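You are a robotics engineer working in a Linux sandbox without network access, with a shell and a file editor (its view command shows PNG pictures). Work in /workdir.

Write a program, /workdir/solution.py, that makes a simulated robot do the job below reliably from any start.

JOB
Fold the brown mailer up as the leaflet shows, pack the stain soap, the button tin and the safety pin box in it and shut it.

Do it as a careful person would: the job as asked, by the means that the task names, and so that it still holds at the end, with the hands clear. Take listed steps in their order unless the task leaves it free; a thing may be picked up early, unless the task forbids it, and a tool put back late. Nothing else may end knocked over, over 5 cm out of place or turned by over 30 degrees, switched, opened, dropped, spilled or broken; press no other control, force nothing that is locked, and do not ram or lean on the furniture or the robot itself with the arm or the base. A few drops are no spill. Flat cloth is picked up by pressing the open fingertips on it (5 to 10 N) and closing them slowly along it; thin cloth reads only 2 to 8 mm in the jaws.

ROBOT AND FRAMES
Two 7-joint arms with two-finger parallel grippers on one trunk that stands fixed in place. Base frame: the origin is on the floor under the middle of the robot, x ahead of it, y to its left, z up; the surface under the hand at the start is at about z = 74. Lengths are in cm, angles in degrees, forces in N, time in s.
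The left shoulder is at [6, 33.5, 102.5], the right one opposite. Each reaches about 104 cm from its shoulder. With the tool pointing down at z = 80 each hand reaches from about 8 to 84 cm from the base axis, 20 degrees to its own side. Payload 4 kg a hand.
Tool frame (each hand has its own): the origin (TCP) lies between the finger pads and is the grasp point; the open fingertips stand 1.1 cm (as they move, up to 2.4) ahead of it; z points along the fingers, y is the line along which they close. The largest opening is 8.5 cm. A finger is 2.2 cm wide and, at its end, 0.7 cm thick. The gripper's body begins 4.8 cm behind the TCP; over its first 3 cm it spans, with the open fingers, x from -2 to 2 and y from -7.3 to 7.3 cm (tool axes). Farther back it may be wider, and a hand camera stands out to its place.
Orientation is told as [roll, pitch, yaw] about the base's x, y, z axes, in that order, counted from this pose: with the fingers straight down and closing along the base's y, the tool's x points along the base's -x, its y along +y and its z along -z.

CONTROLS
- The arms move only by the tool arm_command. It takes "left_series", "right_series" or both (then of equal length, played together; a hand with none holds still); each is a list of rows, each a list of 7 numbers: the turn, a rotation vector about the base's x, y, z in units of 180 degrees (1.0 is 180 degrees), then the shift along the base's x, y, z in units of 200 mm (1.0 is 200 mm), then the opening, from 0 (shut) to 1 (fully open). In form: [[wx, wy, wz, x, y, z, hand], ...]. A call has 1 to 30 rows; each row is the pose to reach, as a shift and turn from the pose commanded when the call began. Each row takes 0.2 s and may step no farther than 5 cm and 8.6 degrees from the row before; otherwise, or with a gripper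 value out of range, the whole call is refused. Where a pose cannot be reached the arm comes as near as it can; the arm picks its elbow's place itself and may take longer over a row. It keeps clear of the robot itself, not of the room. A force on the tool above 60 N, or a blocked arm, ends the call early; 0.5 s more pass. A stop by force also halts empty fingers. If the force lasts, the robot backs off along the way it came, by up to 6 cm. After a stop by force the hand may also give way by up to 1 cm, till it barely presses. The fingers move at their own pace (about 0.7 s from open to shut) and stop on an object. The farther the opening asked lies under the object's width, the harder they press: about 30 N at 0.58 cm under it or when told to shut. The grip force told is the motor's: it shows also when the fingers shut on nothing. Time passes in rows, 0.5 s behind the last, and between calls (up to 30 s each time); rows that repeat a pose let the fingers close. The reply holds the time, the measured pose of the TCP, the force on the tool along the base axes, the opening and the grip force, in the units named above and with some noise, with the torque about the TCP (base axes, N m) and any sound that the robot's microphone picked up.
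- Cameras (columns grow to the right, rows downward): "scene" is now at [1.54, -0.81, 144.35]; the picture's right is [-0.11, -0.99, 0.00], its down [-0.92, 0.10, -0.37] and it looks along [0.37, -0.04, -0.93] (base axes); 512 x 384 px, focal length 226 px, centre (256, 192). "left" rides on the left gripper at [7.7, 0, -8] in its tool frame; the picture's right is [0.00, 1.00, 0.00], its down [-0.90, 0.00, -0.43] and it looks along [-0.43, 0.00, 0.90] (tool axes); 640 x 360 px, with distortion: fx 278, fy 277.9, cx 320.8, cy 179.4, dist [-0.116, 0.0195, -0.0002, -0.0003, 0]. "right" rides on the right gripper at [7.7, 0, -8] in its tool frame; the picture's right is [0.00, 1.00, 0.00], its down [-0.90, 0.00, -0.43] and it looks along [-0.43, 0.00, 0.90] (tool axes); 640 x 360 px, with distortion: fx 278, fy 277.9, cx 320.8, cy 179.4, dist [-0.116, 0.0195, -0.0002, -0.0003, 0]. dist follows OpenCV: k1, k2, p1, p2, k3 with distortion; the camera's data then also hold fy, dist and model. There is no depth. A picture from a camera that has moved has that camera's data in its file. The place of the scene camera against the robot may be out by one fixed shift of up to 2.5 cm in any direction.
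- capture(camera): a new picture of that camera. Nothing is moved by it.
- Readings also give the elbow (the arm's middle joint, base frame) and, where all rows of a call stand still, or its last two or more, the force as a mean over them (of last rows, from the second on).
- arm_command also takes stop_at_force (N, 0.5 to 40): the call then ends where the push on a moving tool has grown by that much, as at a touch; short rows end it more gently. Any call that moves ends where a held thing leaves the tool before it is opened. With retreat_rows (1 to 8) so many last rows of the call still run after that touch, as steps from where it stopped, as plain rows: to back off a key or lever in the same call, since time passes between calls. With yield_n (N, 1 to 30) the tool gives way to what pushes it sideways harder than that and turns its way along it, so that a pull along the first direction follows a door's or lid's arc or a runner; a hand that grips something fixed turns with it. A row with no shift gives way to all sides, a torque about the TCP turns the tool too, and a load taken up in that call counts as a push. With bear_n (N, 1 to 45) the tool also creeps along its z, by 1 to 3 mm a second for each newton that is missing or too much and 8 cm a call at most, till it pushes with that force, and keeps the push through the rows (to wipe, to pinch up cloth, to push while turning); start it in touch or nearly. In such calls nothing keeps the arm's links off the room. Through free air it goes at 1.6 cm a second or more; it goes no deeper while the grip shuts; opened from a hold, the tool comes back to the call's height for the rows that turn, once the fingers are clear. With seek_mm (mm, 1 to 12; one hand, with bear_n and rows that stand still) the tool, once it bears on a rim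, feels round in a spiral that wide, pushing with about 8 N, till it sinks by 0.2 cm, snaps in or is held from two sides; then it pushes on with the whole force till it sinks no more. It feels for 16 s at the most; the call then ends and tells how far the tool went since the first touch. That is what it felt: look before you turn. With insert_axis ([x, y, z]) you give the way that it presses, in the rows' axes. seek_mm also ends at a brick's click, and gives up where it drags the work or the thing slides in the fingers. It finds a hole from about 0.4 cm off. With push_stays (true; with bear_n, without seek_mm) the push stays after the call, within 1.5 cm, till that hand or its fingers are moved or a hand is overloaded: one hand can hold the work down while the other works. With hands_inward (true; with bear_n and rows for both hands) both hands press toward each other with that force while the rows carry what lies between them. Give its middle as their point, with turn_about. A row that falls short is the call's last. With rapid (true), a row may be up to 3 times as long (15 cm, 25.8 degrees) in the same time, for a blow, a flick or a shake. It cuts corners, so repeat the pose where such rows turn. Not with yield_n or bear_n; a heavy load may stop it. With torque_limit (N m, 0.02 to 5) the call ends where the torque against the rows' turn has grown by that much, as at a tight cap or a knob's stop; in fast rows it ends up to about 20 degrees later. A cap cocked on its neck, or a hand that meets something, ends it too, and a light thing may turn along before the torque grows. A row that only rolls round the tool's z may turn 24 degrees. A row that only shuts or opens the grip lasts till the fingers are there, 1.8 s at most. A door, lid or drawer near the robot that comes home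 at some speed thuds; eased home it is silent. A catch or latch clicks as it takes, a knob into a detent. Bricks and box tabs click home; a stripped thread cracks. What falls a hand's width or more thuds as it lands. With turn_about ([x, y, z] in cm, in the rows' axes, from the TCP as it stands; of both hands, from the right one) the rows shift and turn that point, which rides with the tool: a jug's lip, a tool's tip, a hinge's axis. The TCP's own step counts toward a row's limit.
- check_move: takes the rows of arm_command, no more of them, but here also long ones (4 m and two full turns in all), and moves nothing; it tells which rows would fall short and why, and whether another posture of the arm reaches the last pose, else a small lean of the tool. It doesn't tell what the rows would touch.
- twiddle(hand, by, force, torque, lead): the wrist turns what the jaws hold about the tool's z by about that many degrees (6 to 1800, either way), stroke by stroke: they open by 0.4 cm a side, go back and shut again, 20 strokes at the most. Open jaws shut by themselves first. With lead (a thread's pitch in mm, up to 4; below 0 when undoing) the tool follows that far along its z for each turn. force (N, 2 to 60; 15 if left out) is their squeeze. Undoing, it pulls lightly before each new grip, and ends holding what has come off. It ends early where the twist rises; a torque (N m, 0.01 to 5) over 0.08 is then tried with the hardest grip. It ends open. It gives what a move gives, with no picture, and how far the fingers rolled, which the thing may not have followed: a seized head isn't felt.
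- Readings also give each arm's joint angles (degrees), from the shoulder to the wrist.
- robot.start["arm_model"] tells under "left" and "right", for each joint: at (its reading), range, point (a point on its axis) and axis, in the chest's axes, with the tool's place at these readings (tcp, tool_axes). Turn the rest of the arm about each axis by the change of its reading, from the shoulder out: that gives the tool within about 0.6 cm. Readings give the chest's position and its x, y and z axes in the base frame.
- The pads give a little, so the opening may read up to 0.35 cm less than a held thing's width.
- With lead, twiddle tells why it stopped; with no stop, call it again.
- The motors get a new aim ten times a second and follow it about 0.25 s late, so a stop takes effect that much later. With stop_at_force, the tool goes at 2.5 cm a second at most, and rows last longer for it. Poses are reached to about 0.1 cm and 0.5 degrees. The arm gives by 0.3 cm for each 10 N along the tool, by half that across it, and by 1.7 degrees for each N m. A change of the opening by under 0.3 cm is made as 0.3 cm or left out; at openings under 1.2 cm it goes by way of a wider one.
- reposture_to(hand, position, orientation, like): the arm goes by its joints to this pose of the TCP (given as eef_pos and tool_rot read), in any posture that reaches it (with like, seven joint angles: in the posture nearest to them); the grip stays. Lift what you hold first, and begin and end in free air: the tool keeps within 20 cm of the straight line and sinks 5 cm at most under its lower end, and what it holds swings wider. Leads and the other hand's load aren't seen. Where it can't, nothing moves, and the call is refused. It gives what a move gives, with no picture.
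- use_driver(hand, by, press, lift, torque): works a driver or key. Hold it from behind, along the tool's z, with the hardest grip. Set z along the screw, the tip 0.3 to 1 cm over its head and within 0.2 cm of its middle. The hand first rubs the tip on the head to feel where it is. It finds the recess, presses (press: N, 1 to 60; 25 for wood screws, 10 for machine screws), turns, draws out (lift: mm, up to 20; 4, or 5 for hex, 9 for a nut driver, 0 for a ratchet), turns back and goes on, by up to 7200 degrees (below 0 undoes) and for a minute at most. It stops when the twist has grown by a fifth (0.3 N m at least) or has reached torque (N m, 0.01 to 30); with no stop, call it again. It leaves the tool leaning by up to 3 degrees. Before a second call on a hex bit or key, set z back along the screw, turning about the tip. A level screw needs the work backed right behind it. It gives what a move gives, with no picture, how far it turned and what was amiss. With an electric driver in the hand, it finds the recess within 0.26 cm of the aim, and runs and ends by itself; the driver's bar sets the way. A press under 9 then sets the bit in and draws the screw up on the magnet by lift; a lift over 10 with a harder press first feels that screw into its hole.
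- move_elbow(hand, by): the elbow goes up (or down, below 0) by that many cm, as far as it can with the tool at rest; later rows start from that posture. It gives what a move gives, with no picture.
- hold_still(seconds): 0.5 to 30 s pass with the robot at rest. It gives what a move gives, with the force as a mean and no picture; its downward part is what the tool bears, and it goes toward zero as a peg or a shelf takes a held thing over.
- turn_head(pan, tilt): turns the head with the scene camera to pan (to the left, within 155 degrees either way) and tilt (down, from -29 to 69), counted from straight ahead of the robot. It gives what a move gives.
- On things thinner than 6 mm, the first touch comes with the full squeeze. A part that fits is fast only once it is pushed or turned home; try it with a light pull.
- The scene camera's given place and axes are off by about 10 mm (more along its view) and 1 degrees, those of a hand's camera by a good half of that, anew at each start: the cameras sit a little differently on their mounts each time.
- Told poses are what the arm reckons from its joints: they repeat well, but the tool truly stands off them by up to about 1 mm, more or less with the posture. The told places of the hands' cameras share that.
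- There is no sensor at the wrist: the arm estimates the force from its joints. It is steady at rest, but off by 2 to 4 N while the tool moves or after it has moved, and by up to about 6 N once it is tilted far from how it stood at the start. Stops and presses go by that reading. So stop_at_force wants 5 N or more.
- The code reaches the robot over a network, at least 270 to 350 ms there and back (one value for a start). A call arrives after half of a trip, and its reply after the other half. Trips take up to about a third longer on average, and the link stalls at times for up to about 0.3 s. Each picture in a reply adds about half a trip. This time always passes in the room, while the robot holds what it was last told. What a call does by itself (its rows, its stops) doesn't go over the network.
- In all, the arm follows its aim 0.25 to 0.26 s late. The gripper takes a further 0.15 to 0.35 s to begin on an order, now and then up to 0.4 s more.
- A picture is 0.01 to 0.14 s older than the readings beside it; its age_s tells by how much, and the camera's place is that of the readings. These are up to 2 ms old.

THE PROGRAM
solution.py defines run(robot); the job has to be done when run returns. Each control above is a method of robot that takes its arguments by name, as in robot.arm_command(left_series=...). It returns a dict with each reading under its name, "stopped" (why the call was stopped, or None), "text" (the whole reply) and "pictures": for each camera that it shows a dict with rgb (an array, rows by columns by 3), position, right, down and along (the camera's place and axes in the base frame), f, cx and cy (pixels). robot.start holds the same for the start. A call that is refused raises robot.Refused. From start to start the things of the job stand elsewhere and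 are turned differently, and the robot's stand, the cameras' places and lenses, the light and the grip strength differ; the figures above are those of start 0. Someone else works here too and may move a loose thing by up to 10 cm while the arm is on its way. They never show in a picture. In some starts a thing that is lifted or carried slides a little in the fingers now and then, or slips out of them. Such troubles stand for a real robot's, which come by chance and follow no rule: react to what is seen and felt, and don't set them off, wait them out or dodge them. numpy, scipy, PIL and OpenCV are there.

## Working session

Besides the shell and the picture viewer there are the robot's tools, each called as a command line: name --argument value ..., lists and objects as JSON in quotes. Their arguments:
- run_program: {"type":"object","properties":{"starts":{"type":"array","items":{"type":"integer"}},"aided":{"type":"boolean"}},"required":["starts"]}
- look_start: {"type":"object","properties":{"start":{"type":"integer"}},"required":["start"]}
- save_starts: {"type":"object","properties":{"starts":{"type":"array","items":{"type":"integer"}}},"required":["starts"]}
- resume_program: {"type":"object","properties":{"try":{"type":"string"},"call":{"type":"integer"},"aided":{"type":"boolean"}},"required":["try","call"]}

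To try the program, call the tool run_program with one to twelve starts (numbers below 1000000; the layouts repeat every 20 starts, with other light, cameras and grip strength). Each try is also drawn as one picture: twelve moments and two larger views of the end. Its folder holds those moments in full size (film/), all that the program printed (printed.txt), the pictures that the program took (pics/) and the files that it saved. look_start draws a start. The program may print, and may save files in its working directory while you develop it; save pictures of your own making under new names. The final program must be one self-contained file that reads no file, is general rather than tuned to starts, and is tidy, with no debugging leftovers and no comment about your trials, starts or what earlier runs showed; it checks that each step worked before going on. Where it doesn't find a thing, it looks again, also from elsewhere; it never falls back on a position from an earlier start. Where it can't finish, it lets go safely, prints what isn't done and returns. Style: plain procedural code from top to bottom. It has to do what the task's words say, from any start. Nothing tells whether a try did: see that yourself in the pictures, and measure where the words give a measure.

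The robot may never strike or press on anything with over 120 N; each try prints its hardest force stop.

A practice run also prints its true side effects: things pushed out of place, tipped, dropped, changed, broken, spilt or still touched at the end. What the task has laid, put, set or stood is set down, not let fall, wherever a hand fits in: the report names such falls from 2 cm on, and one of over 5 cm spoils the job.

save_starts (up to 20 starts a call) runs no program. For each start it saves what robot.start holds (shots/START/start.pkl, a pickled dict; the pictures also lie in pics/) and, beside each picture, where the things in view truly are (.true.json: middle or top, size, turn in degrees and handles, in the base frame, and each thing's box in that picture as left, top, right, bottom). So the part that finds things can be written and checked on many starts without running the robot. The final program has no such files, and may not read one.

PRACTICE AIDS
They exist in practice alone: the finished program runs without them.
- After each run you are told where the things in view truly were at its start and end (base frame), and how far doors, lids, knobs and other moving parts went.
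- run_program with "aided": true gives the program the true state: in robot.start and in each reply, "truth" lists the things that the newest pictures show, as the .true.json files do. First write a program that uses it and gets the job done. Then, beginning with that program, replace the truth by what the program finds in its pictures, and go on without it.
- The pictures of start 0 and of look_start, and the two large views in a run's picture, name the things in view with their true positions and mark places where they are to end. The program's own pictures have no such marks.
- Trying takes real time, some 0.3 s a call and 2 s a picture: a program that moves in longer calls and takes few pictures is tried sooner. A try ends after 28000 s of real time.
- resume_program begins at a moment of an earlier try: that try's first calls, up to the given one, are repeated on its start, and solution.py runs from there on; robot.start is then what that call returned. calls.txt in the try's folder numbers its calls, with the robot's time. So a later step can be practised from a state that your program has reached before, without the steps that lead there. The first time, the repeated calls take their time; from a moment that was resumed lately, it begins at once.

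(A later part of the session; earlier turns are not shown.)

```bash
cd /workdir && ls runs/078_start26/pics | tail -30; cat mont.py; cat dev/mock.py
```

```text
408_scene.json
408_scene.png
410_scene.json
410_scene.png
413_left.json
413_left.png
414_right.json
414_right.png
419_scene.json
419_scene.png
421_scene.json
421_scene.png
423_scene.json
423_scene.png
425_scene.json
425_scene.png
427_scene.json
427_scene.png
429_scene.json
429_scene.png
431_scene.json
431_scene.png
433_scene.json
433_scene.png
435_scene.json
435_scene.png
438_left.json
438_left.png
439_right.json
439_right.png
import sys,cv2,glob,numpy as np
run=sorted(glob.glob('runs/*'))[-1] if sys.argv[1]=='-' else glob.glob(f'runs/{sys.argv[1]}*')[0]
fs=[]
for a in sys.argv[2:] or ['pics/*.png']:
    fs+=[f for f in sorted(glob.glob(f'{run}/{a}')) if '/pics/000_' not in f]
ims=[]
for f in fs:
    a=cv2.imread(f)
    if 'left' in f or 'right' in f: a=a[::-1,::-1]
    s=min(640/a.shape[1],400/a.shape[0]) if len(fs)<=9 else min(480/a.shape[1],300/a.shape[0])
    a=cv2.resize(a,None,fx=s,fy=s,interpolation=cv2.INTER_AREA); cv2.putText(a,f.split('/')[-1][:-4],(4,16),0,.55,(0,0,255),2); ims.append(a)
H=max(a.shape[0] for a in ims); Wd=max(a.shape[1] for a in ims); n=(2 if len(ims)<=4 else 3) if len(ims)<=9 else 4; n=min(n,len(ims))
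o=np.zeros((H*((len(ims)+n-1)//n),Wd*n,3),np.uint8)
for i,a in enumerate(ims): o[i//n*H:i//n*H+a.shape[0],i%n*Wd:i%n*Wd+a.shape[1]]=a
cv2.imwrite('v/m.png',o); print(run,len(ims))
import os,sys,pickle,re,numpy as np,cv2,collections
from scipy.spatial.transform import Rotation as Rot
sys.path.insert(0,'/workdir')
from dev.kin import fkj,track
np.set_printoptions(precision=1,suppress=True,linewidth=200)
L=pickle.load(open('/workdir/dev/lay.pkl','rb'))
src=open('/workdir/sol.py').read()
G={}; exec(src,G); now,model,NAME=G['now'],G['model'],G['NAME']
G0=dict(G)
def boxd(Q,lo,hi):
    d=np.maximum(np.array(lo)-Q,Q-np.array(hi)); return np.linalg.norm(np.maximum(d,0),axis=1)+np.minimum(d.max(1),0)
def hand_pts(o):
    w=o*4.25; s=2.37-G['finger_length'](o); ky=np.interp(o,[0,.5,1],[6.3,6.8,7]); ks=np.interp(o,[0,.5,1],[8.7,10,11.2]); P=[]
    for a in(1,-1):
        for b in(1,-1):
            P+=[(a*1.05,b*(w+.65),s),(a*1.25,b*(w+3.05),s+4.9),(a*1.9,b*ky,ks)]
            P+=[(9.7,a*1.7,12.35+b*1.65),(-5.5,a*2.5,12.5+b*1.85),(7.8,a*4.7,17.7+b*1.7)]
    P+=[(4.7*np.cos(t),4.7*np.sin(t),z) for t in np.arange(8)*np.pi/4 for z in(17,22,27,33)]
    P=np.array(P); P[:,2]=2.37-P[:,2]; return P
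def hand_d(X,p,R,o,fingers=True):
    Q=(X-p)@R; Q[:,2]=2.37-Q[:,2]; w=o*4.25; r=np.hypot(Q[:,0],Q[:,1]); ky=np.interp(o,[0,.5,1],[6.3,6.8,7]); ks=np.interp(o,[0,.5,1],[8.7,10,11.2])
    cyl=lambda rad,a,b:(lambda d:np.linalg.norm(np.maximum(d,0),axis=1)+np.minimum(d.max(1),0))(np.c_[r-rad,np.maximum(a-Q[:,2],Q[:,2]-b)])
    D={'knuckle':boxd(Q,(-1.9,-ky,ks-.8),(1.9,ky,ks+1)),'body':cyl(3.8,10.4,16),'cam':boxd(Q,(3,-1.7,10.7),(9.7,1.7,14)),'box':boxd(Q,(-5.5,-2.5,10.7),(-3,2.5,14.4)),'bar':boxd(Q,(3,-4.7,16),(7.8,4.7,19.5)),'wrist':cyl(4.7,16,36)}
    if fingers: D['finger']=boxd(Q,(-1.25,-w-3,3.5),(1.25,w+3,7.5))
    k=min(D,key=lambda k:D[k].min()); return D[k].min(),k,D[k].argmin()
class Robot:
    class Refused(Exception): pass
    def __init__(s,n):
        s.start=pickle.load(open(f'/workdir/shots/{n}/start.pkl','rb')); s.l=L[n]; s.rows=0; s.calls=0
        s.q={h:np.array(s.start[h+'_joint angles']) for h in NAME.values()}
        s.c={h:[np.array(s.start[h+'_eef_pos']),Rot.from_euler('xyz',s.start[h+'_tool_rot'],degrees=True).as_matrix()@G['DOWN'],1] for h in s.q}
        s.P={h:fkj(h,s.q[h])[2] for h in s.q}; s.w=collections.defaultdict(dict); s.cloud=None; s.pressing=False
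    def note(s,k,v,info=''):
        d=s.w[now['task']]
        if k not in d or v<d[k][0]: d[k]=(v,info)
    def reply(s):
        r={'stopped':None,'text':'','chest position':[0,0,102.49]}
        for h,(p,R,o) in s.c.items():
            r.update({h+'_eef_pos':p,h+'_tool_rot':Rot.from_matrix(R@G['DOWN']).as_euler('xyz',degrees=True),h+'_gripper_width':max(o*8.5,.3),h+'_wrist_force':[0,0,(lambda z:25*max(0,74.3-z) if z<74.0 and s.pressing else 0)((p+R[:,2]*G['finger_length'](o))[2])],h+'_joint angles':s.q[h],h+'_gripper_force':0})
        return r
    def check(s,h):
        q=s.q[h]; P=s.P[h]; p,R,o=s.c[h]; E,Y=s.l['E'],s.l['Yr']; H=h[0].upper()
        t=G['box_axes']().T@(p+R[:,2]*2.3-G['box_origin']()); i=f"tip{t.round(0)} q{q.round(0)}"
        s.note(H+'q7',(175-abs(q[6]))/2,i); s.note(H+'q6lo',q[5]/3,i); s.note(H+'q6hi',(117-q[5])/2,i); s.note(H+'q4',min(145-q[3],q[3]-15)/1.5,i); s.note(H+'q2',(126-abs(q[1]))/2,i); s.note(H+'q135',(175-abs(q[[0,2,4]]).max())/2,i)
        s.note(H+'ik',3 if np.linalg.norm(fkj(h,q)[0]-p)<.3 else -9,i)
        X=hand_pts(o)@R.T+p; A=np.vstack([np.linspace(P[3],P[5],6)]); 
        def room(X):
            lf=np.maximum((E+35.3+np.clip(X[:,2]-74,0,28)*.43-X[:,0])*.92,np.maximum(Y+73-X[:,1],X[:,2]-102))
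            g=s.l['T']; b=g.get('goods board') or dict(centre=g['stain soap']['centre'],yaw=g['button tin']['yaw'])
            Q=(X-[*b['centre'][:2],74])@G['turn']([0,0,1],b['yaw'])
            return {'leaflet':lf,'basket':np.maximum(Y+96-X[:,1],X[:,2]-84),'backwall':E+52-X[:,0],'leftwall':Y+121-X[:,1],'rightwall':X[:,1]-Y+34,'shelf':np.maximum(148-X[:,2],E+17-X[:,0]),
                    **({'board':np.minimum(boxd(Q,(-7,-14,0),(7,14,.9)),boxd(Q,(-3.3,-11.5,0),(3.3,11.5,2.6)))+1} if 'pack' not in now['task'] else {})}
        for k,d in room(X).items(): s.note(H+k,d.min(),i)
        for k,d in room(A).items(): s.note(H+'arm'+k,d.min()-6.5,i)
        s.note(H+'armtable',A[:,2].min()-74-6.5,i)
        g='left' if h=='right' else 'right'
        d,k,_=hand_d(X,*s.c[g]); s.note('hands',d,H+' to '+k+' '+i)
        B=np.linspace(s.P[g][3],s.P[g][5],6); s.note('arms',np.linalg.norm(A[:,None]-B,axis=2).min()-11,i); s.note('armhand',np.linalg.norm(X[:,None]-B,axis=2).min()-5.5,H+i)
        U=np.linspace(s.P[g][1],s.P[g][3],12); A2=np.vstack([np.linspace(P[3],P[5],12),np.linspace(P[5],p-R[:,2]*14,6)]); s.note('upper',np.linalg.norm(A2[:,None]-U,axis=2).min()-11,H+i); s.note('upperhand',np.linalg.norm(X[:,None]-U,axis=2).min()-5.5,H+i)
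        key=tuple(model.values())
        if s.cloud is None or s.cloud[0]!=key: s.cloud=key,G['outline_points'](model)[0],[n for n in G['PANELS'] for _ in G['SAMPLES'][n][0]]
        d,k,j=hand_d(s.cloud[1],p,R,o,False); s.note(H+'card',d+1.5,f'{k}-{s.cloud[2][j]} '+i)
    def arm_command(s,left_series=None,right_series=None,**kw):
        ser={h:x for h,x in(('left',left_series),('right',right_series)) if x}; c0={h:list(s.c[h]) for h in ser}; s.calls+=1
        assert len({len(x) for x in ser.values()})==1
        for k in range(len(next(iter(ser.values())))):
            s.rows+=1
            for h,x in ser.items():
                r=np.array(x[k]); p=c0[h][0]+r[3:6]*20; R=Rot.from_rotvec(r[:3]*np.pi).as_matrix()@c0[h][1]
                assert np.linalg.norm(p-s.c[h][0])<5 and np.degrees(Rot.from_matrix(R@s.c[h][1].T).magnitude())<8.6
                s.c[h]=[p,R,r[6]]; s.q[h],s.P[h]=track(h,s.q[h],p,R)
            if k%2 or k==len(x)-1:
                for h in ser: s.check(h)
        return s.reply()
    def reposture_to(s,hand,position,orientation,like):
        s.note(hand[0].upper()+'swing',(75-abs(np.array(like)-s.q[hand]).max())/5,f'{s.q[hand].round()}->{np.round(like)}')
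        keep=s.c[hand]; q0=s.q[hand].copy(); task=now['task']; now['task']=task[:14]+' SWING'
        for t in(.25,.5,.75):
            s.q[hand]=q0+(np.array(like)-q0)*t; p,R,s.P[hand]=fkj(hand,s.q[hand])[:3]; s.c[hand]=[p,R,keep[2]]; s.check(hand); s.note(hand[0].upper()+'excursion',10-np.linalg.norm(p-keep[0]),f'{p-keep[0]}')
        s.c[hand]=keep; now['task']=task
        s.q[hand],s.P[hand]=track(hand,like,*s.c[hand][:2]); s.check(hand); return s.reply()
    def hold_still(s,seconds): return s.reply()
    def move_elbow(s,**k): return s.reply()
def trial(n):
    G.update(G0); r=Robot(n); l=L[n]; T=l['T']; b=T['brown mailer']
    def find_blank(v): model.update(x=b['centre'][0],y=b['centre'][1],yaw=b['yaw']+90)
    def map_table(v):
        X,Y=np.meshgrid(G['MAP_X']-l['E'],G['MAP_Y']-l['Yr'],indexing='ij'); g=T.get('goods board') or dict(centre=T['stain soap']['centre'],yaw=T['button tin']['yaw'])
        Q=np.stack([X+l['E']-g['centre'][0],Y+l['Yr']-g['centre'][1],X*0],2)@G['turn']([0,0,1],g['yaw'])
        free=(X<50)&(Y>0)&(Y<96)&~((X>35)&(Y>73))&~((abs(Q[...,0])<7)&(abs(Q[...,1])<14))
        now['edge']=l['E']; now['room']=cv2.distanceTransform(free.astype(np.uint8),cv2.DIST_L2,5)/2
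    def look(*a):
        X=G['outline_points'](model)[0]; r.note('room',G['sample'](now['room'],G['map_cells'](X[X[:,2]<78])[None]).min()+1,f"{model['x']:.0f} {model['y']:.1f}")
    def feel_edge(side,rotation,crease,outward,radius):
        beside=lambda d,z:G['at'](*(crease+outward*(d+1.05)),z,rotation)
        G['go'](side,[beside(radius+.9,14),beside(radius+.9,0)])
        return lambda a,b,d=0:beside((radius-b)*G['cos'](a),max(0,(radius-b)*G['sin'](a)-d))
    G.update(find_blank=find_blank,map_table=map_table,look=look,feel_edge=feel_edge,take_view=lambda s:None,prepare=lambda *a:None,fit=lambda *a:(dict(model),1),locate=lambda *a:True)
    exec(open('/workdir/dev/mock_more.py').read(),dict(G=G,r=r,T=T,np=np,now=now,model=model))
    if os.environ.get('FROM'):
        def steps():
            S=G0['steps'](); i=[k for k,t in enumerate(S) if t[0].startswith(os.environ['FROM'])][0]
            model.update(dict.fromkeys(G['PANELS'],90),lid=-12,tuck=72,floor=0,yaw=0,x=min(43,now['edge']+20)); model['wing',1]=model['wing',-1]=82
            model['y']=G['best_place'](model['x'],(-14,30)); G['rest'](1,-1); G['ready']((125,-5),(-270,15)); r.w.clear(); return S[i:]
        G['steps']=steps
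    if os.environ.get('TO'):
        G['steps']=lambda S=G['steps']:(lambda s:s[:[k for k,t in enumerate(s) if t[0].startswith(os.environ['TO'])][0]+1])(S())
    G['run'](r); return n,dict(r.w),r.rows,r.calls
if __name__=='__main__':
    from multiprocessing import Pool
    ns=[int(a) for a in sys.argv[2:]] or range(20); res=Pool(2).map(trial,ns); print('rows',res[0][2:])
    for task in max((r[1] for r in res),key=len):
        if not re.search(sys.argv[1],task): continue
        bad=collections.defaultdict(list)
        for n,w,_,_ in res:
            for k,(v,i) in w.get(task,{}).items():
                if v<float(os.environ.get("TH",2)) and re.search(os.environ.get("K",""),k): bad[k].append((round(v,1),n,i))
        for k,b in bad.items(): b.sort(); print(f'{task[:22]:22} {k} {b[0][0]} #{b[0][1]} x{len(b)} {re.sub(r"[.] *| +"," ",b[0][2])}')
```

```bash
cd /workdir && grep -v '^    [0-9]' runs/078_start26/log.txt | head -40; sed -n '/raising the right/,/raising the left/p' runs/078_start26/log.txt; ls runs/078_start26/pics | awk -F_ '$1>=330 && $1<=392' | grep png | tr '\n' ' '
```

```text
  survey [23] 44.2 23.8 -29.8 err -0.05 0.05 0.2 sh0.96  |
  edge 24.75
lifting the lid @23 t=58
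  [38] 37.4 25.6 -8.6 err -0.04 0.09 0.4 sh0.98  |
  [51] 35.4 24.9 -0.6 err 0.04 0.09 0.4 sh0.98  |
  [108] 35.6 25.1 -0.3 err 0.09 0.08 0.7 sh0.94  | B33 L17
creasing the front wall @108 t=210
  [133] 35.6 25.1 -0.2 err -0.02 0.09 0.8 sh0.94  | F15 B30
folding the back wall @133 t=259
  [164] 35.5 25.2 -0.1 err 0.04 0.08 -0.1 sh0.94  | B73 L-12 T-2
folding the front wall @164 t=341
  [178] 42.8 28.2 -1.4 err 0.04 0.12 0.6 sh0.95  | B69 L-15 T0
  [202] 42.9 28.2 -1.3 err -0.02 0.11 0.7 sh0.95  | F80
folding the left ears @202 t=430
  [237] 43.0 28.3 -1.4 err -0.02 0.07 0.6 sh0.95 lfe=88(83) lbe=86 | F72 lfe83 lbe83
folding the right ears @237 t=512
  [268] 43.0 28.3 -1.5 err 0.04 0.11 0.5 sh0.95 rfe=87 rbe=86 | T2 rfe90 rbe83
raising the right wall @268 t=591
  [306] 43.2 28.7 -1.2 err 0.03 0.03 -0.2 sh0.94 ro=36 rt=36 | L-17 lbe81 ro36 rt34 ri3
raising the left wall @306 t=662
  [345] 43.7 27.6 -1.0 err -0.04 0.11 -0.0 sh0.94 lt=43(37) ro=33 | lo7 lt37 li6 ro34
  [369] 43.8 28.1 -1.2 err -0.03 0.11 0.8 sh0.94 lo=7 lt=47(43) | lfe81 lt43 ri2
  [393] 43.8 28.2 -1.3 err 0.01 0.08 0.7 sh0.94  | rbe81
  [418] 44.0 28.7 -1.5 err 0.02 0.04 0.5 sh0.94  |
Not done, from raising the left wall on: it failed four times
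end @420 t=898
raising the right wall @268 t=591
    269 l[-0.01 22.   20.98]F[1 0 1] r[  0.02 -22.03  21.02]F[1 1 0] 
    272 l[0.04 4.52 2.25]F[ 0 -1  1]  box[-0.  -0.1]-1
    274 l[0.05 4.47 0.42]F[-1  0 17]  box[-0.  -0.1]-1
    276 l[0.08 4.46 0.34]F[-2 -1 27]  box[-0.  -0.1]-1
    278 l[0.07 4.46 0.34]F[-2 -1 27] r[ -0.05 -24.39   2.32]F[0 1 1]  box[-0.  -0.1]-1
    280 l[0.07 4.46 0.34]F[-2 -1 27] r[ -0.05 -24.4    0.03]F[-1  0  6]  box[-0.  -0.1]-1
    282 l[0.07 4.46 0.34]F[-2 -1 27] r[ -0.09 -24.43   0.04]F[0 1 2]  box[-0.  -0.1]-1
    284 l[0.07 4.47 0.34]F[-2 -1 27] r[ -0.05 -23.56   0.04]F[ 0 -5  1]  box[-0.  -0.1]-1
    286 l[0.08 4.47 0.34]F[-2 -1 27] r[ -0.06 -24.59   0.02]F[1 1 1] rt=1 ri=1 box[ 0.1 -0.1]-1
    288 l[0.08 4.49 0.34]F[-2  0 27] r[ -0.01 -21.79   5.65]F[ 1 -4 -1] ro=12 rt=16 ri=14 box[ 0.1 -0.1]-1
    290 l[0.08 4.49 0.34]F[-2  0 27] r[ -0.02 -21.63   5.82]F[ 0 -3 -1] rt=18 box[ 0.1 -0. ]-1
    292 l[0.08 4.49 0.34]F[-2  0 27] r[ -0.05 -24.39   0.04]F[0 0 4] ro=-0 rt=5 ri=1 box[ 0.1 -0. ]-1
    294 l[0.09 4.5  0.34]F[-2  0 27] r[ -0.07 -23.48   4.04]F[1 2 2] rt=36 box[ 0.1 -0. ]-1
    296 l[0.16 4.75 0.32]F[-2  4 23] r[  0.22 -18.15   1.23]F[  0 -16   7] rt=45 ri=-3 box[0.2 0.4]0
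    298 l[0.16 4.74 0.3 ]F[-2  4 24] r[ -0.04 -22.05  19.06]F[ 0 -1  0]  box[0.3 0.4]0
    300 l[0.17 4.73 0.3 ]F[-2  4 24] r[ -0.05 -22.05  19.76]F[1 1 0]  box[0.3 0.4]0
    302 l[-0.06  4.44  5.63]F[ 0 -2  0] ri=1 box[0.2 0.4]0
    303 l[ 0.    4.48 17.4 ]F[2 0 0] 
    304 l[-0.08 22.05 20.21]F[ 1 -2  0] 
  [306] 43.2 28.7 -1.2 err 0.03 0.03 -0.2 sh0.94 ro=36 rt=36 | L-17 lbe81 ro36 rt34 ri3
raising the left wall @306 t=662
332_scene.png 334_scene.png 336_scene.png 338_scene.png 340_scene.png 342_scene.png 344_scene.png 346_scene.png 348_scene.png 350_scene.png 352_scene.png 354_scene.png 356_scene.png 358_scene.png 360_scene.png 365_left.png 366_right.png 370_scene.png 372_scene.png 374_scene.png 376_scene.png 378_scene.png 380_scene.png 382_scene.png 384_scene.png 386_scene.png 389_left.png 390_right.png 
```

```bash
cd /workdir && for s in 20 24 29 31 32 34; do echo == $s; sed -n '/raising the left/,/rolling the right/p' runs/078_start$s/log.txt | grep -v '^    3.. [lr]\[[^]]*\]F\[[^]]*\] *$' | tail -9 | cut -c1-170; done
```

```text
== 20
    320 l[ 0.05 21.65  5.67]F[1 2 0] r[-0.24 -2.55  0.09]F[-2 -5 12] lo=8 lt=27 li=15 ro=35 box[0.2 0.3]0
    322 l[ 0.07 21.46  5.85]F[1 1 0] r[-0.24 -2.55  0.09]F[-2 -4 12] lt=29 box[0.2 0.3]0
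    324 l[-0.01 24.34  0.05]F[ 0 -2 -1] r[-0.24 -2.55  0.09]F[-2 -4 12] lo=1 lt=12 li=1 box[0.2 0.3]0
    326 l[ 0.   23.54  4.01]F[ 0 -2 -1] r[-0.23 -2.54  0.09]F[-2 -4 12] lo=3 lt=34 box[0.2 0.3]0
    328 l[ 0.06 17.37  0.96]F[-1  3 -1] r[-0.23 -2.53  0.09]F[-2 -4 12] lo=9 lt=39 box[0.2 0.3]0
    330 l[ 0.08 22.02 19.02]F[ 2  0 -2] r[-0.23 -2.51  0.09]F[-2 -4 12]  box[0.2 0.3]0
    332 l[ 0.05 22.03 19.79]F[ 0 -1  0] r[-0.23 -2.5   0.09]F[-2 -4 12] lo=40 box[0.2 0.3]0
  [336] 39.6 16.2 -0.6 err 0.05 0.03 -0.6 sh0.94 lo=40 lt=35 | lfe81 lo40 lt34 li3 rbe81 ro36
rolling the right wall @336 t=713
== 24
    306 l[ 0.01 21.68  5.74]F[0 4 1] r[-0.39 -2.53  0.53]F[-4 -6 18] lo=11 lt=19 li=15 box[0.1 0.1]-0
    308 l[ 0.04 21.51  5.89]F[0 3 0] r[-0.38 -2.54  0.53]F[-4 -7 18] lt=21 box[0.1 0.1]-0
    310 l[-0.04 24.46  0.04]F[0 1 2] r[-0.38 -2.56  0.51]F[-4 -7 19] lo=0 lt=7 li=1 box[0.1 0.1]-0
    312 l[-0.04 23.51  4.02]F[ 0 -1  0] r[-0.36 -2.49  0.54]F[-4 -7 18] lt=37 box[0.1 0.1]-0
    314 l[ 0.24 18.41  1.25]F[-4 14  6] r[-0.31 -2.46  0.59]F[-3 -7 18] lo=-0 lt=47 li=-4 ro=35 box[ 0.2 -0.2]-0
    316 l[ 0.01 22.04 19.  ]F[-1  0  0] r[-0.28 -2.6   0.5 ]F[-3 -8 17] lo=37 box[ 0.2 -0.2]-0
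    318 l[-0.01 22.04 19.73]F[ 0  0 -1] r[-0.28 -2.46  0.55]F[-3 -7 17]  box[ 0.2 -0.2]-0
  [322] 40.0 17.5 -2.2 err -0.02 0.00 -0.2 sh0.90 lo=37 lt=37 | L-17 lfe81 lo37 lt35 li4
rolling the right wall @322 t=708
== 29
    308 l[-0.01 21.89  5.78]F[2 4 0] r[-0.24 -2.5   0.07]F[-1 -5 19] lt=22 box[0.1 0.5]1
    310 l[-0.05 24.75  0.03]F[1 0 5] r[-0.24 -2.49  0.07]F[-1 -4 18] lo=0 lt=8 li=1 box[0.1 0.5]1
    312 l[ 0.03 23.41  4.08]F[-1  1  0] r[-0.23 -2.48  0.07]F[-1 -4 18] lt=39 box[0.1 0.4]1
    314 l[ 0.34 18.23  1.22]F[ 2 15  5] r[-0.14 -2.51  0.01]F[ 1 -4 17] lo=-0 lt=46 li=-4 ro=34 box[ 0.2 -0.4]-0
    316 l[ 0.01 22.01 19.04]F[0 0 0] r[-0.14 -2.49  0.  ]F[ 1 -4 17] lo=34 li=1 box[ 0.2 -0.4]-0
    318 l[ 0.04 21.98 19.76]F[0 0 1] r[-0.14 -2.48  0.  ]F[ 1 -3 17]  box[ 0.2 -0.4]-0
    320 r[-0.48 -2.48  7.25]F[1 0 1]  box[ 0.1 -0.4]-0
  [324] 43.9 8.3 1.0 err 0.13 0.12 0.0 sh0.92 lo=34 lt=39(33) rt=36(84) | lfe81 lo35 lt33 li7 rbe80 ro33
rolling the right wall @324 t=722
== 31
    325 l[ 0.02 21.63  5.96]F[1 4 0] r[-0.38 -2.64  0.47]F[-4 -7 19] lt=20 box[-0.1  0.1]0
    327 l[ 0.03 24.42  0.05]F[1 1 1] r[-0.26 -2.61  0.16]F[-1 -4 13] lo=0 lt=6 li=1 box[0.  0.5]0
    329 l[ 0.01 23.52  4.02]F[-1  0 -2] r[-0.25 -2.57  0.16]F[-2 -5 14] lt=38 ro=35 box[0.  0.4]0
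    331 l[ 0.23 18.17  1.22]F[ 0 11  5] r[-0.23 -2.54  0.17]F[-1 -4 13] lt=46 li=-2 ro=34 box[ 0.1 -0.5]-1
    333 l[-0.01 22.01 19.05]F[ 0  1 -1] r[-0.25 -2.53  0.16]F[-2 -4 12] lo=34 li=1 box[ 0.1 -0.5]-1
    335 l[ 0.04 21.98 19.77]F[-1  0  0] r[-0.25 -2.51  0.16]F[-2 -4 12]  box[ 0.1 -0.5]-1
    337 r[-0.48 -2.55  7.66]F[-2  0  0]  box[ 0.  -0.5]-1
  [341] 43.4 18.2 -0.7 err 0.20 -0.04 0.3 sh0.93 lo=33 lt=38(29) ro=34 | L-7 T2 lo35 lt29 li9 ro35
rolling the right wall @341 t=738
== 32
    365 l[ 0.06 21.59  5.66]F[-2  5  3] r[-0.42 -2.54  0.5 ]F[-4 -8 21] lo=12 lt=19 li=14 box[0. 0.]0
    367 l[ 0.06 21.42  5.83]F[-2  4  2] r[-0.41 -2.55  0.49]F[-4 -8 21] lt=21 box[0. 0.]0
    369 l[ 0.01 24.23  0.01]F[-2  0  4] r[-0.42 -2.56  0.47]F[-3 -8 20] lo=0 lt=7 li=1 box[0. 0.]0
    371 l[ 0.07 23.47  3.96]F[-1  2  2] r[-0.4  -2.6   0.44]F[-3 -9 20] lt=36 box[0.1 0. ]0
    373 l[ 0.27 18.2   1.2 ]F[-3 15  8] r[-0.28 -2.61  0.13]F[-1 -5 13] lo=-0 lt=45 li=-2 rfe=87 ro=34 box[ 0.2 -0.4]0
    375 l[ 0.05 21.99 19.01]F[-2  1  1] r[-0.3  -2.57  0.11]F[-1 -5 13] lo=36 box[ 0.2 -0.4]0
    377 l[ 0.03 21.94 19.76]F[-1  1  2] r[-0.28 -2.56  0.11]F[-1 -6 13]  box[ 0.2 -0.4]0
  [381] 43.1 19.1 -1.4 err 0.00 0.06 -0.4 sh0.92 lo=36 lt=36(32) | L-19 lo35 lt32 li8 rfe86 ro33
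rolling the right wall @381 t=789
== 34
    312 l[ 0.04 21.78  5.72]F[1 4 0] r[-0.4  -2.53  0.49]F[-4 -6 19] lo=12 lt=18 li=14 box[0.  0.1]0
    314 l[ 0.04 21.59  5.9 ]F[0 4 0] r[-0.4  -2.54  0.48]F[-4 -6 19] lt=21 box[0.  0.1]0
    316 l[ 0.04 24.4   0.05]F[0 0 1] r[-0.39 -2.55  0.47]F[-4 -6 19] lo=-0 lt=7 li=1 box[0.  0.1]0
    318 l[ 0.05 23.55  4.03]F[ 0  0 -1] r[-0.36 -2.57  0.42]F[-3 -7 18] lt=36 box[0.1 0.2]0
    320 l[ 0.2  18.22  1.23]F[ 0 11  8] r[-0.16 -2.55  0.12]F[ 0 -6 13] lt=45 li=-2 ro=33 box[ 0.3 -0.4]-1
    322 l[ 0.05 21.96 19.04]F[0 1 1] r[-0.17 -2.53  0.11]F[ 0 -5 12] lo=37 box[ 0.2 -0.4]-1
    324 l[-0.01 22.02 19.7 ]F[0 0 0] r[-0.17 -2.51  0.11]F[ 0 -5 12]  box[ 0.3 -0.4]-1
  [328] 43.4 22.6 -1.5 err 0.08 -0.08 0.5 sh0.91 lo=37 lt=37 | T5 lo36 lt36 li4 rbe80 ri1
rolling the right wall @328 t=736
```

```bash
cd /workdir && for s in 37 32; do echo == $s; sed -n '/lifting the lid/,/creasing the front/p' runs/078_start$s/log.txt | grep -E 'B=|L=|^  \[' | cut -c1-170 | head -34; done; for s in 20 24 26 29 31 34; do echo == $s; sed -n '/lifting the lid/,/creasing the front/p' runs/078_start$s/log.txt | grep -E 'B=|L=|^  \[' | sed 's/.*\]F\[[^]]*\]//' | tr '\n' ';' | cut -c1-600; echo; done
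```

```text
== 37
  [37] 32.3 12.7 -5.4 err -0.08 0.02 -1.4 sh0.98  |
  [51] 31.9 12.5 -3.4 err 0.02 -0.06 -0.4 sh0.98  |
  [108] 31.6 12.8 -3.1 err -0.01 -0.04 -1.1 sh0.97  | B-2 L16
    121 l[30.95 -0.09  0.18]F[ 2 -1  0] r[-0.96 -0.75  0.77]F[-2 -5 27] L=14 box[0. 0.]1
    125 l[ 4.68 -0.01 18.76]F[ 1 -1  1] r[-0.95 -0.75  0.77]F[-1 -5 26] B=2 box[0. 0.]1
    131 r[-1.07 -1.04  8.5 ]F[-1 -1 -1] L=24 box[0. 0.]1
  [137] 31.5 12.8 -3.0 err -0.06 -0.04 -1.0 sh0.98  | B2 L24 T2
    157 r[-0.95 -1.02  8.64]F[0 0 0] L=25 box[0.1 0. ]1
  [163] 31.5 12.8 -3.0 err -0.06 -0.01 -1.0 sh0.98  |
    186 r[-1.03 -1.02  9.47]F[-1  0  0] L=26 box[0.1 0. ]1
  [192] 31.6 12.8 -3.0 err -0.04 0.02 -1.0 sh0.98  |
== 32
  [35] 35.5 17.8 -0.5 err 0.05 0.10 -0.5 sh0.97  |
  [93] 35.2 17.8 -0.4 err -0.02 0.03 -0.4 sh0.98  | B-2 L2
    117 l[27.9  -3.9   7.68]F[5 1 3] r[ 5.81 -3.03  0.54]F[-5 -6 19] B=1 L=25 T=6 box[0.  0.1]0
    119 l[27.74 -3.88  7.98]F[5 1 2] r[ 5.81 -3.02  0.53]F[-5 -5 18] L=26 box[0.  0.1]0
    121 l[30.53 -3.98 -0.01]F[-2  1  2] r[ 5.8  -3.02  0.51]F[-5 -5 18] L=10 T=1 box[0.  0.1]0
    137 l[ 4.66  0.06 18.79]F[0 0 1] r[-0.98 -0.94  0.76]F[-2 -7 23] B=77 L=28 T=3 box[0.  0.2]0
    139 l[17.9   9.95 24.04]F[-2  0  0] r[-0.95 -0.91  0.78]F[-2 -7 23] B=35 L=13 T=1 box[0.  0.2]0
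  [149] 35.2 18.0 0.1 err 0.04 0.09 0.1 sh0.94  | B34 L14
== 20
  [37] 32.4 13.0 -6.5 err -0.04 0.13 -0.5 sh0.97  |;  [51] 31.7 12.5 -2.7 err -0.02 0.08 0.3 sh0.97  |; B=2 L=24 T=7 box[0.1 0. ]1; L=25 box[0.1 0. ]1; B=0 L=9 T=1 box[0.1 0. ]1; B=75 L=32 T=3 box[0.1 0.1]1; B=35 L=14 T=1 box[0.1 0.1]1;  [106] 31.8 12.6 -2.2 err 0.08 0.12 -0.2 sh0.91  | B35 L15;

== 24
  [34] 31.8 14.1 1.7 err -0.01 -0.06 -0.3 sh0.98  |; B=3 L=22 T=7 box[0.  0.2]0; L=24 box[0.  0.2]0; B=0 L=7 T=1 box[-0.1  0.1]0; B=76 L=29 T=3 box[-0.1  0.1]0; B=35 L=13 T=1 box[-0.1  0.1]0;  [92] 31.7 14.2 2.2 err -0.02 -0.03 0.2 sh0.92  | B34 L14;

== 26
  [38] 37.4 25.6 -8.6 err -0.04 0.09 0.4 sh0.98  |;  [51] 35.4 24.9 -0.6 err 0.04 0.09 0.4 sh0.98  |; B=1 L=25 T=6 box[0.1 0.1]-0; L=27 box[0.1 0.1]-0; L=10 T=1 box[0.1 0.1]-0; B=72 L=36 T=3 box[0.1 0.1]-0; B=33 L=16 T=1 box[0.2 0.1]-0;  [108] 35.6 25.1 -0.3 err 0.09 0.08 0.7 sh0.94  | B33 L17;

== 29
  [37] 36.1 10.4 -2.9 err 0.03 0.08 0.1 sh0.98  |; L=1 box[0.2 0.1]-0; L=0 T=1 box[0.2 0.1]-0; L=26 T=6 box[0.2 0.1]-0; L=27 box[0.2 0.1]-0; L=9 T=1 box[0.2 0.2]-0; B=58 L=54 T=4 box[0.2 0.2]-0; B=25 L=26 T=1 box[0.2 0.3]-0;  [91] 36.2 10.7 -2.5 err 0.04 0.07 0.5 sh0.96  | B25 L24 T3;

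== 31
  [37] 36.7 13.7 2.7 err 0.20 0.06 -0.3 sh0.97  |;  [51] 35.2 14.7 -0.4 err 0.10 0.04 -0.4 sh0.97  |; B=2 L=24 T=7 box[-0.1  0.1]0; L=25 box[-0.1  0.1]0; B=0 L=9 T=1 box[-0.1  0.1]0; B=55 L=56 T=4 box[-0.1  0.1]0; B=23 L=27 T=1 box[-0.1  0.2]0;  [107] 35.3 14.8 0.1 err 0.19 0.01 0.1 sh0.91  | B24 L26 T2;

== 34
  [37] 35.4 19.3 -1.2 err 0.10 -0.04 -0.2 sh0.97  |; B=2 L=24 T=6 box[-0.   0.2]0; L=26 box[-0.   0.2]0; B=0 L=10 T=1 box[-0.   0.2]0; B=76 L=30 T=3 box[0.1 0.2]0; B=35 L=14 T=1 box[0.1 0.2]0;  [95] 35.5 19.5 -0.9 err 0.02 -0.05 0.1 sh0.92  | B35 L14 T3;
```

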